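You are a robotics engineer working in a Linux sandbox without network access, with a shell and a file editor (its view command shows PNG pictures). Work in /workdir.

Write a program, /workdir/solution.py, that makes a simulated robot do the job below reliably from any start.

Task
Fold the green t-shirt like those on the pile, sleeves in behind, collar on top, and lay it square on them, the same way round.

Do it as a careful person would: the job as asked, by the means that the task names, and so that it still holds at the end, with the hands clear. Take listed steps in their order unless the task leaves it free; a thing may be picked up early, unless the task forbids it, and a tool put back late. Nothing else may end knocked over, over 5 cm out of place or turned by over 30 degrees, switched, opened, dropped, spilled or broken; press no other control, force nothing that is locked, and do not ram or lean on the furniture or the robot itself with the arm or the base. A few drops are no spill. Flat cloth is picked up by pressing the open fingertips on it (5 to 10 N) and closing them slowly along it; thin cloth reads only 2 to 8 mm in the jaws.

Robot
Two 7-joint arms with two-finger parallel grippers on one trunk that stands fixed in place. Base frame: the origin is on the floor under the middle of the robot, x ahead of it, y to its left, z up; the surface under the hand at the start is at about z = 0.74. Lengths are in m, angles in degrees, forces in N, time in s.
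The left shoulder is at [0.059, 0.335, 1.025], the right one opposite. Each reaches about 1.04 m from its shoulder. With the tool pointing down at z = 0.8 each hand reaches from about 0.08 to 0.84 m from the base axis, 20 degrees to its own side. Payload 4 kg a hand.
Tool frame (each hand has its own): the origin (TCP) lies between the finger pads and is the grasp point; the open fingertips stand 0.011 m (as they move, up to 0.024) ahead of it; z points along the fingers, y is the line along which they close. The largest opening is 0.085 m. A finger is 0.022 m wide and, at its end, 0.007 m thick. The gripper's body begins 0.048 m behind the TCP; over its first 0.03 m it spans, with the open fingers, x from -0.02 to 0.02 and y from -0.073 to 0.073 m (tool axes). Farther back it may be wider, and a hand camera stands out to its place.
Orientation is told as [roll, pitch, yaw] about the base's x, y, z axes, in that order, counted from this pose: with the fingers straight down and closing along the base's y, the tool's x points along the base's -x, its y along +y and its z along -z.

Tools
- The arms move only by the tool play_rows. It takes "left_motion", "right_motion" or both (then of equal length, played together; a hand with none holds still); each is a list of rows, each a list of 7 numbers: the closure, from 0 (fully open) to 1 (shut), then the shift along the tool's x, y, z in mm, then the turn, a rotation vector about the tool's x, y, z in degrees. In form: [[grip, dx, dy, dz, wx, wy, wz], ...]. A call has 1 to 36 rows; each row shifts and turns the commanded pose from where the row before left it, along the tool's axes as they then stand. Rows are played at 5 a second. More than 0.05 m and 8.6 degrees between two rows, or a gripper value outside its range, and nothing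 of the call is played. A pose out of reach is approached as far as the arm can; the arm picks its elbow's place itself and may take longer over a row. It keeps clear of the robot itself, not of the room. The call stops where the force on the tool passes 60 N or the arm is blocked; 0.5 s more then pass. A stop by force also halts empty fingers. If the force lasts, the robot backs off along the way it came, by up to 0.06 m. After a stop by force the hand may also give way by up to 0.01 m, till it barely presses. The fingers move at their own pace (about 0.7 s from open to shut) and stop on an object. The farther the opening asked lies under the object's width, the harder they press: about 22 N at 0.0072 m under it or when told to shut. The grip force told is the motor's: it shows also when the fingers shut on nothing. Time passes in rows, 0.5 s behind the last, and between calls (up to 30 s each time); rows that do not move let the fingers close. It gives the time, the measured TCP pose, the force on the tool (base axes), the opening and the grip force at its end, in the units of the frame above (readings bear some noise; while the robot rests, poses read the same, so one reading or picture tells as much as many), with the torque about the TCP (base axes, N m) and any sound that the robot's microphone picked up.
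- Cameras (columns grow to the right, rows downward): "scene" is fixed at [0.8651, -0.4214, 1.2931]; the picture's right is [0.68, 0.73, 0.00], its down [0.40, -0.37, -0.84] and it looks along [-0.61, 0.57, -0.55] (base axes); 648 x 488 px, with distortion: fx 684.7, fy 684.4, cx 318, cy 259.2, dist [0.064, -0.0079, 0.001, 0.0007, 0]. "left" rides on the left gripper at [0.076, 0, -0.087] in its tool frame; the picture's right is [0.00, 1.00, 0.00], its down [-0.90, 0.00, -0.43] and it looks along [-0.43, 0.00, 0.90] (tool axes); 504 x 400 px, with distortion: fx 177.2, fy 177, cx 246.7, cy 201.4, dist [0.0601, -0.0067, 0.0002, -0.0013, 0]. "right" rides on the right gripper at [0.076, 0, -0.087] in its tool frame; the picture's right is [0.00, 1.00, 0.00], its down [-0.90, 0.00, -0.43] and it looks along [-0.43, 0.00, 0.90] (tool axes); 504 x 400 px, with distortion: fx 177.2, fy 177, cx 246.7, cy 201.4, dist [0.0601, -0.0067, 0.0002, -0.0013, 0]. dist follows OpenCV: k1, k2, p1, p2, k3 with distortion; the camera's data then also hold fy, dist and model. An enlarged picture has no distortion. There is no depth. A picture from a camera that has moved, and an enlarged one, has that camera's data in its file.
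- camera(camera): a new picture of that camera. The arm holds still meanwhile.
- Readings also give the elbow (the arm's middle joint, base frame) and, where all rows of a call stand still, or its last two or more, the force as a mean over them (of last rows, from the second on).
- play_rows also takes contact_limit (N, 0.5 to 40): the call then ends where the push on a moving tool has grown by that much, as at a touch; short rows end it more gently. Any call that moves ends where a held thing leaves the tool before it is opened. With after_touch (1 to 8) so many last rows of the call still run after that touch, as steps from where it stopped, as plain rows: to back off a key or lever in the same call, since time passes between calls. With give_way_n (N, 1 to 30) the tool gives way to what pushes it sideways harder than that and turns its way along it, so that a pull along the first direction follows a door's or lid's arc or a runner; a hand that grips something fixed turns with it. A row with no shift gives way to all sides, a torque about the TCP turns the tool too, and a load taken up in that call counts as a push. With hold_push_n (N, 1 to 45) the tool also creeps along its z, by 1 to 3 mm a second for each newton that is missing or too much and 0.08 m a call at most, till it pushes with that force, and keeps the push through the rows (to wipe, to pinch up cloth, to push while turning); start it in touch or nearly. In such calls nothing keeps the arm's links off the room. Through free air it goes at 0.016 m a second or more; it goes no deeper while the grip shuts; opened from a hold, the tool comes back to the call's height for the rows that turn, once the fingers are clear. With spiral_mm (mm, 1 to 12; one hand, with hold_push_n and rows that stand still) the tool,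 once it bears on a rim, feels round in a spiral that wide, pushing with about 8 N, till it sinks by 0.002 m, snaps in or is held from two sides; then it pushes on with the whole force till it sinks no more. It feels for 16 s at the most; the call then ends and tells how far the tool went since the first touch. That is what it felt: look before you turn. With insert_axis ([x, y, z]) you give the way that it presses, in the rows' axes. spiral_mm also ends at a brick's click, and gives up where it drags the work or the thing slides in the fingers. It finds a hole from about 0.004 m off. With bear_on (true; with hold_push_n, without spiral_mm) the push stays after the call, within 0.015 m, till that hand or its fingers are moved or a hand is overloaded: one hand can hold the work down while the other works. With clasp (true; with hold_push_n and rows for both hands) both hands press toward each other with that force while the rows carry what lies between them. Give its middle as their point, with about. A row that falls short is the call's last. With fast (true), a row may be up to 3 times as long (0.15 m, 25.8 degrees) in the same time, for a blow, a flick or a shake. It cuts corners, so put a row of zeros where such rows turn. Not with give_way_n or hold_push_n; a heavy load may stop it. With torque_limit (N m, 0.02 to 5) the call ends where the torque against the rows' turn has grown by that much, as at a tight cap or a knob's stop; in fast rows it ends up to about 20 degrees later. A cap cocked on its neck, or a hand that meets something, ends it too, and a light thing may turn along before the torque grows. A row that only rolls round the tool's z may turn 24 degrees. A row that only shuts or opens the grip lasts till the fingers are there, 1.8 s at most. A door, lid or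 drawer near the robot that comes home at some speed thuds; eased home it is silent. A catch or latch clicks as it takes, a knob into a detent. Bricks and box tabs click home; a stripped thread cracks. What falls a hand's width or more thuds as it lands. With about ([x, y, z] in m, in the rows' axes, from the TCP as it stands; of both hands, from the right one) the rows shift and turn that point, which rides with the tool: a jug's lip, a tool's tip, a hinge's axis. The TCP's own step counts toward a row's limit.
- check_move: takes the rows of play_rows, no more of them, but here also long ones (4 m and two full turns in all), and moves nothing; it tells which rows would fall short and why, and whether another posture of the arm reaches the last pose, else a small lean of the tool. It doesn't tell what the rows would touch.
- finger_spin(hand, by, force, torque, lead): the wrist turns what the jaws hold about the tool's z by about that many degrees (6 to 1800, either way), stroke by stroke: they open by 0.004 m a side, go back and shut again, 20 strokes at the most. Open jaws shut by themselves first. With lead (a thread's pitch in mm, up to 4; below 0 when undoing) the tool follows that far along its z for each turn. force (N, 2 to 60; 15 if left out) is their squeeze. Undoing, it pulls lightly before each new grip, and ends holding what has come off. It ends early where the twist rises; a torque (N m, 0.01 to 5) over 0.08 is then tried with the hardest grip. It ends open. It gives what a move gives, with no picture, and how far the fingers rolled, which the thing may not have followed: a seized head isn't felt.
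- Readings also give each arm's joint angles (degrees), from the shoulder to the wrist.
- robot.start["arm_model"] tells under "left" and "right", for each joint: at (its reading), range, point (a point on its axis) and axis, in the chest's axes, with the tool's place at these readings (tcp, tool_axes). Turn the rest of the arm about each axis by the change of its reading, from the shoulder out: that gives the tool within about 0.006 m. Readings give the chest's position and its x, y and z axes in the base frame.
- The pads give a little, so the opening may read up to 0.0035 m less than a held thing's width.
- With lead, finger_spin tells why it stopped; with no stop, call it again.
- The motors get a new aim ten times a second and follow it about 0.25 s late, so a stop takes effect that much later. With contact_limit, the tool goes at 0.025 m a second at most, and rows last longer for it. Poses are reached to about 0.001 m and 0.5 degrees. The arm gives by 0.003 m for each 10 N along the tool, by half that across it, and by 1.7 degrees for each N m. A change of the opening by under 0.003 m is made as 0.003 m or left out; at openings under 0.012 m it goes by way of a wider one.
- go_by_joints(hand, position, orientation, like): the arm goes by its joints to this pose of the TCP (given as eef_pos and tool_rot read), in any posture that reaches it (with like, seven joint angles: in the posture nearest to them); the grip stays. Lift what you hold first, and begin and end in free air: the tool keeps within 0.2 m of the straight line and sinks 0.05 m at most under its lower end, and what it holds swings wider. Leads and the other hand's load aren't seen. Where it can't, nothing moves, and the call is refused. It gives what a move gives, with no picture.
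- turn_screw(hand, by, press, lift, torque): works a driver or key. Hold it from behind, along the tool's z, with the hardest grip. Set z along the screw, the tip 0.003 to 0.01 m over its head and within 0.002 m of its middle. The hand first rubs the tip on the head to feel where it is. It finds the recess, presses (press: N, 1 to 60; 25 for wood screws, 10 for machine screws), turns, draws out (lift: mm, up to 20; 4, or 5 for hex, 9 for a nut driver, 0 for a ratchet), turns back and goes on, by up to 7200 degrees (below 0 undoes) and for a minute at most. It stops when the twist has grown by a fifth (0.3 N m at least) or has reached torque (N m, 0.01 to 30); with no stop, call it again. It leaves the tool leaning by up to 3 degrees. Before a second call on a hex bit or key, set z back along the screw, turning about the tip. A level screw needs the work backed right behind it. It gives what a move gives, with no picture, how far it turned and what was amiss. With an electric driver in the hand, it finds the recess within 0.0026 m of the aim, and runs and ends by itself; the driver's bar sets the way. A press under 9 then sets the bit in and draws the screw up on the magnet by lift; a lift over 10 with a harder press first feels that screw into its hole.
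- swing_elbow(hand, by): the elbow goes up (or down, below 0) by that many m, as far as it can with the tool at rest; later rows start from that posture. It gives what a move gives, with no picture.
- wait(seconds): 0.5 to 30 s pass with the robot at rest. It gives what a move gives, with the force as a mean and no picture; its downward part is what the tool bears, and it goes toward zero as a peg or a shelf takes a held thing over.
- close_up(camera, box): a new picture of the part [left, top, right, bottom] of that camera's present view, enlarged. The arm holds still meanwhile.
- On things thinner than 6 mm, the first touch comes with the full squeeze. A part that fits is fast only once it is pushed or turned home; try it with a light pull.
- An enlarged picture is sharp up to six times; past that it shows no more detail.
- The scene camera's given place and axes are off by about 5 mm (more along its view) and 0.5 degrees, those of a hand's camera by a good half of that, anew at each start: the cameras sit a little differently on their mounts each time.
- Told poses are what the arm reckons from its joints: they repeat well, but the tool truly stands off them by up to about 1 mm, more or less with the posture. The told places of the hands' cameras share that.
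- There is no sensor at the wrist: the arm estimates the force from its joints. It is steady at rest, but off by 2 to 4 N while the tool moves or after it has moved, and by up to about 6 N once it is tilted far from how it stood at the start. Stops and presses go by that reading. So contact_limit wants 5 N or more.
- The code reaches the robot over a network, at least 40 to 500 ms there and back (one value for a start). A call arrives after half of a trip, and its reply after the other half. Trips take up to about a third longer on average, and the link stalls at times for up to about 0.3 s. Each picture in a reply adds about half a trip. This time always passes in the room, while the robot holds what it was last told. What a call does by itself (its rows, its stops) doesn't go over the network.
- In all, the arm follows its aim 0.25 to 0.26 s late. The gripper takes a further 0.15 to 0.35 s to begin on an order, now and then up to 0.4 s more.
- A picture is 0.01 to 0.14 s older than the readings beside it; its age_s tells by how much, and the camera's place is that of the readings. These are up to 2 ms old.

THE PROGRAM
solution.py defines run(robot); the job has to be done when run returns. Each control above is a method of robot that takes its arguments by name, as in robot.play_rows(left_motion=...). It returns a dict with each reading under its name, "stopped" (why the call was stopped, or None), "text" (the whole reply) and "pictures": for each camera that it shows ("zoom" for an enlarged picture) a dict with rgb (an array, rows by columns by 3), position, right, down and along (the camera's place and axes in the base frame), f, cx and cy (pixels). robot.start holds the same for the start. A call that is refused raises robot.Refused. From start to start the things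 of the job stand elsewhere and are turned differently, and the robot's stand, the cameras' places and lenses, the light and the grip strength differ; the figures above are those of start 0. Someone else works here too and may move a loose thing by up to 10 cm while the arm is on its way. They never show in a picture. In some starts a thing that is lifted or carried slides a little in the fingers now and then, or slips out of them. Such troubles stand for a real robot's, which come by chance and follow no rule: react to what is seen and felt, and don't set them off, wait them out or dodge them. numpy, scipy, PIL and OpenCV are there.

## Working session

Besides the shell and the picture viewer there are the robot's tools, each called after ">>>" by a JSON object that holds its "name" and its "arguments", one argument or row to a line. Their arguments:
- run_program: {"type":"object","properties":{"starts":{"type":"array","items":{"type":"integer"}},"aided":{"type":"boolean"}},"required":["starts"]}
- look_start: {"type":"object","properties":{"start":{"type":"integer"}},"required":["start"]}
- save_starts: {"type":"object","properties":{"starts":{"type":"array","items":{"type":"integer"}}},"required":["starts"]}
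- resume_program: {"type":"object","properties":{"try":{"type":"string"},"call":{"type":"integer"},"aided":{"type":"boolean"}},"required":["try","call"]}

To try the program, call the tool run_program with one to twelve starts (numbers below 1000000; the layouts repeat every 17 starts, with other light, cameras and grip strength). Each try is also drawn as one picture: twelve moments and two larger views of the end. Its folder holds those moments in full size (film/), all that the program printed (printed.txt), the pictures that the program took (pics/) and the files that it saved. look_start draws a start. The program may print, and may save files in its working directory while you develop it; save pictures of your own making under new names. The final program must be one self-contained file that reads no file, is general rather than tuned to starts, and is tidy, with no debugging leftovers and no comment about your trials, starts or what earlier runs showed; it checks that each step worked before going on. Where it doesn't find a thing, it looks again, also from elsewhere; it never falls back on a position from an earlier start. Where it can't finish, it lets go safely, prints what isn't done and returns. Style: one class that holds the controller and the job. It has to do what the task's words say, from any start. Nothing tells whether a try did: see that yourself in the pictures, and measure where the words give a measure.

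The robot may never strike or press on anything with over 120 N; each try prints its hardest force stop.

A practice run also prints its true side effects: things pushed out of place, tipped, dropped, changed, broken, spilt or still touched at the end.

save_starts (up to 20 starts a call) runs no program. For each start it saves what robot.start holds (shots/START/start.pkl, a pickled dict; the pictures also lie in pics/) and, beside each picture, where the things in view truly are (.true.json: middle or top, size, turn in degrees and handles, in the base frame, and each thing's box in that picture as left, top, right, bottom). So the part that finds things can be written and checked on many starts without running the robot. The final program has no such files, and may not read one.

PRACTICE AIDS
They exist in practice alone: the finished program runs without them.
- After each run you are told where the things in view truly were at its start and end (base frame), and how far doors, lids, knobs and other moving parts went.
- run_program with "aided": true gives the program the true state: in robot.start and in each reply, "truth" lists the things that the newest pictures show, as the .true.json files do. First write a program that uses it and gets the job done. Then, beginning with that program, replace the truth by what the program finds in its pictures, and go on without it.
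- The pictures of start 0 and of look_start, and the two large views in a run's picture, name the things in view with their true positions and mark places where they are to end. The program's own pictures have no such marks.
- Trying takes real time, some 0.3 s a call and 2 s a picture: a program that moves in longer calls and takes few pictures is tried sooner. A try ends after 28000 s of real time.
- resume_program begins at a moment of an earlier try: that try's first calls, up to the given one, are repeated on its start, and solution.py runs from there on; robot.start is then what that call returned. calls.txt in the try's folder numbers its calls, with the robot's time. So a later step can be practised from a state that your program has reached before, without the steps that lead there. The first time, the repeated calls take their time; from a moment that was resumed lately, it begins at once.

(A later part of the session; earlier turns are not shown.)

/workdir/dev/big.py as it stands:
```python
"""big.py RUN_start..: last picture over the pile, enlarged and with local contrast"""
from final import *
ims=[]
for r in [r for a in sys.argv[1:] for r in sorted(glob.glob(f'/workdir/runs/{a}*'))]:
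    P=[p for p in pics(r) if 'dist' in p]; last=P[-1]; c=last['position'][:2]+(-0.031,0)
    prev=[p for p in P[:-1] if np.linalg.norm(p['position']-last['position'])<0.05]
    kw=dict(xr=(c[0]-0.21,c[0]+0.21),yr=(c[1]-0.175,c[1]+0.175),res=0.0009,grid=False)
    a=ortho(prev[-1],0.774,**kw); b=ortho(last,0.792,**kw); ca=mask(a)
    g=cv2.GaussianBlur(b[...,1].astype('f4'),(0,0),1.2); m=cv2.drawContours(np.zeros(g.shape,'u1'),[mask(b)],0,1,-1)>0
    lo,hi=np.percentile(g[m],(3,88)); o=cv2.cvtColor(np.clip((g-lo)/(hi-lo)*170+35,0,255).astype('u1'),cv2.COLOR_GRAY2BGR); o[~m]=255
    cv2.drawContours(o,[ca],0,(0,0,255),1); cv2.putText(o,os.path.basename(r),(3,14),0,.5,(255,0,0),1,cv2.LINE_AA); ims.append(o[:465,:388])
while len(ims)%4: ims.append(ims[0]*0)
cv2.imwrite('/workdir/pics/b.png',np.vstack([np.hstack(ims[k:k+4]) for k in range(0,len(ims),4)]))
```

View /workdir/pics/f.png

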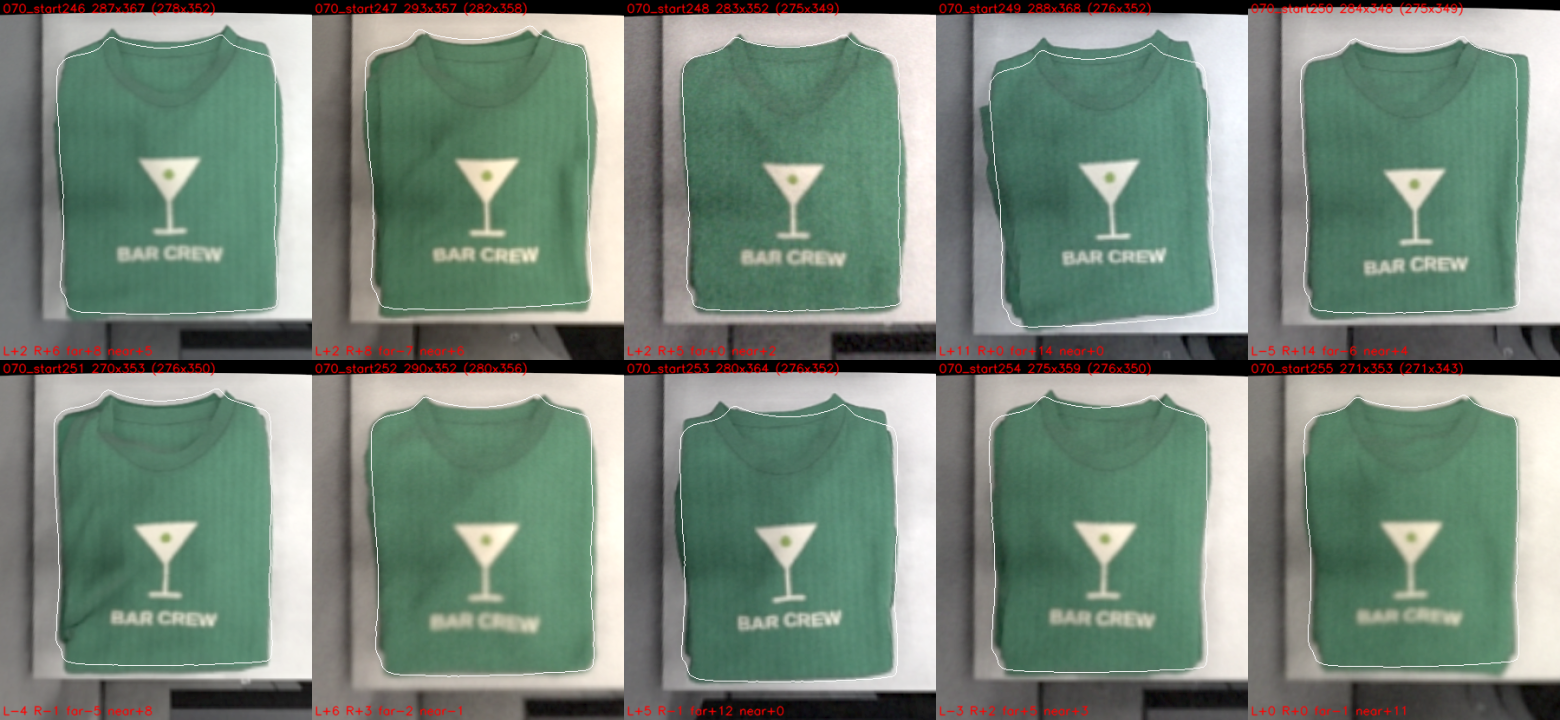

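```bash
cd /workdir/dev; python3 big.py 070_start251 070_start252 070_start247 070_start249; cd ..; for n in 252 246; do echo $n; awk '{printf "%s ", ($4=="play_rows"?"p":($4=="camera"?"C":"j"))}' runs/070_start$n/calls.txt; echo; done; cat runs/070_start25[12]/printed.txt
```

```text
252
p j C C p C p C C p C C p C C p C p C C p p p p p p p j C C p C p C p p p p p p p p C C p p p p C C p j j p p p p p p p j C p p C p p C p p p p j C C p j j p p p p p p p p p p j C p p C p p C p p p j C C p p p p p p p p p C p p C p p C p p p p C p C p C p p p p p p p p p C p C 
246
p j C C p C p C C p C C p C C p C p C C p p p p p p p j C C p C p C p p p p p p p p C C p j j p p p p p p p j C p p C p p C p p p p j C C p j j p p p p p p p j C p p C p p p j C C p p p p p p C p p C p p p C p C p C p p p p p p p p p C p C 
The shirt lies folded on the pile.
The shirt lies folded on the pile.
```

View /workdir/pics/b.png

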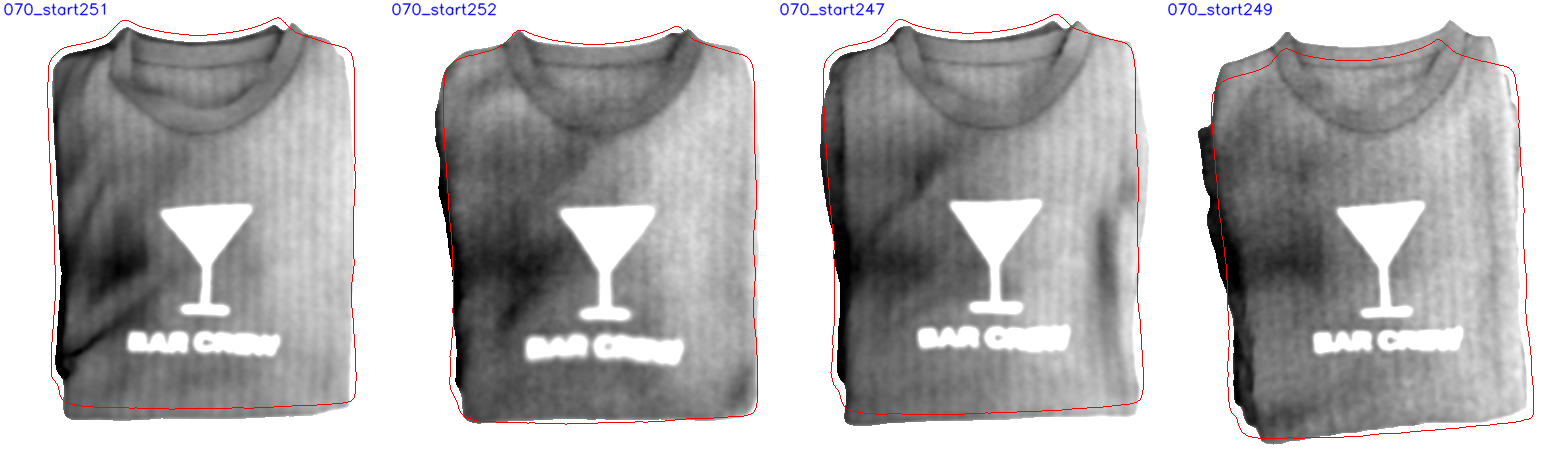

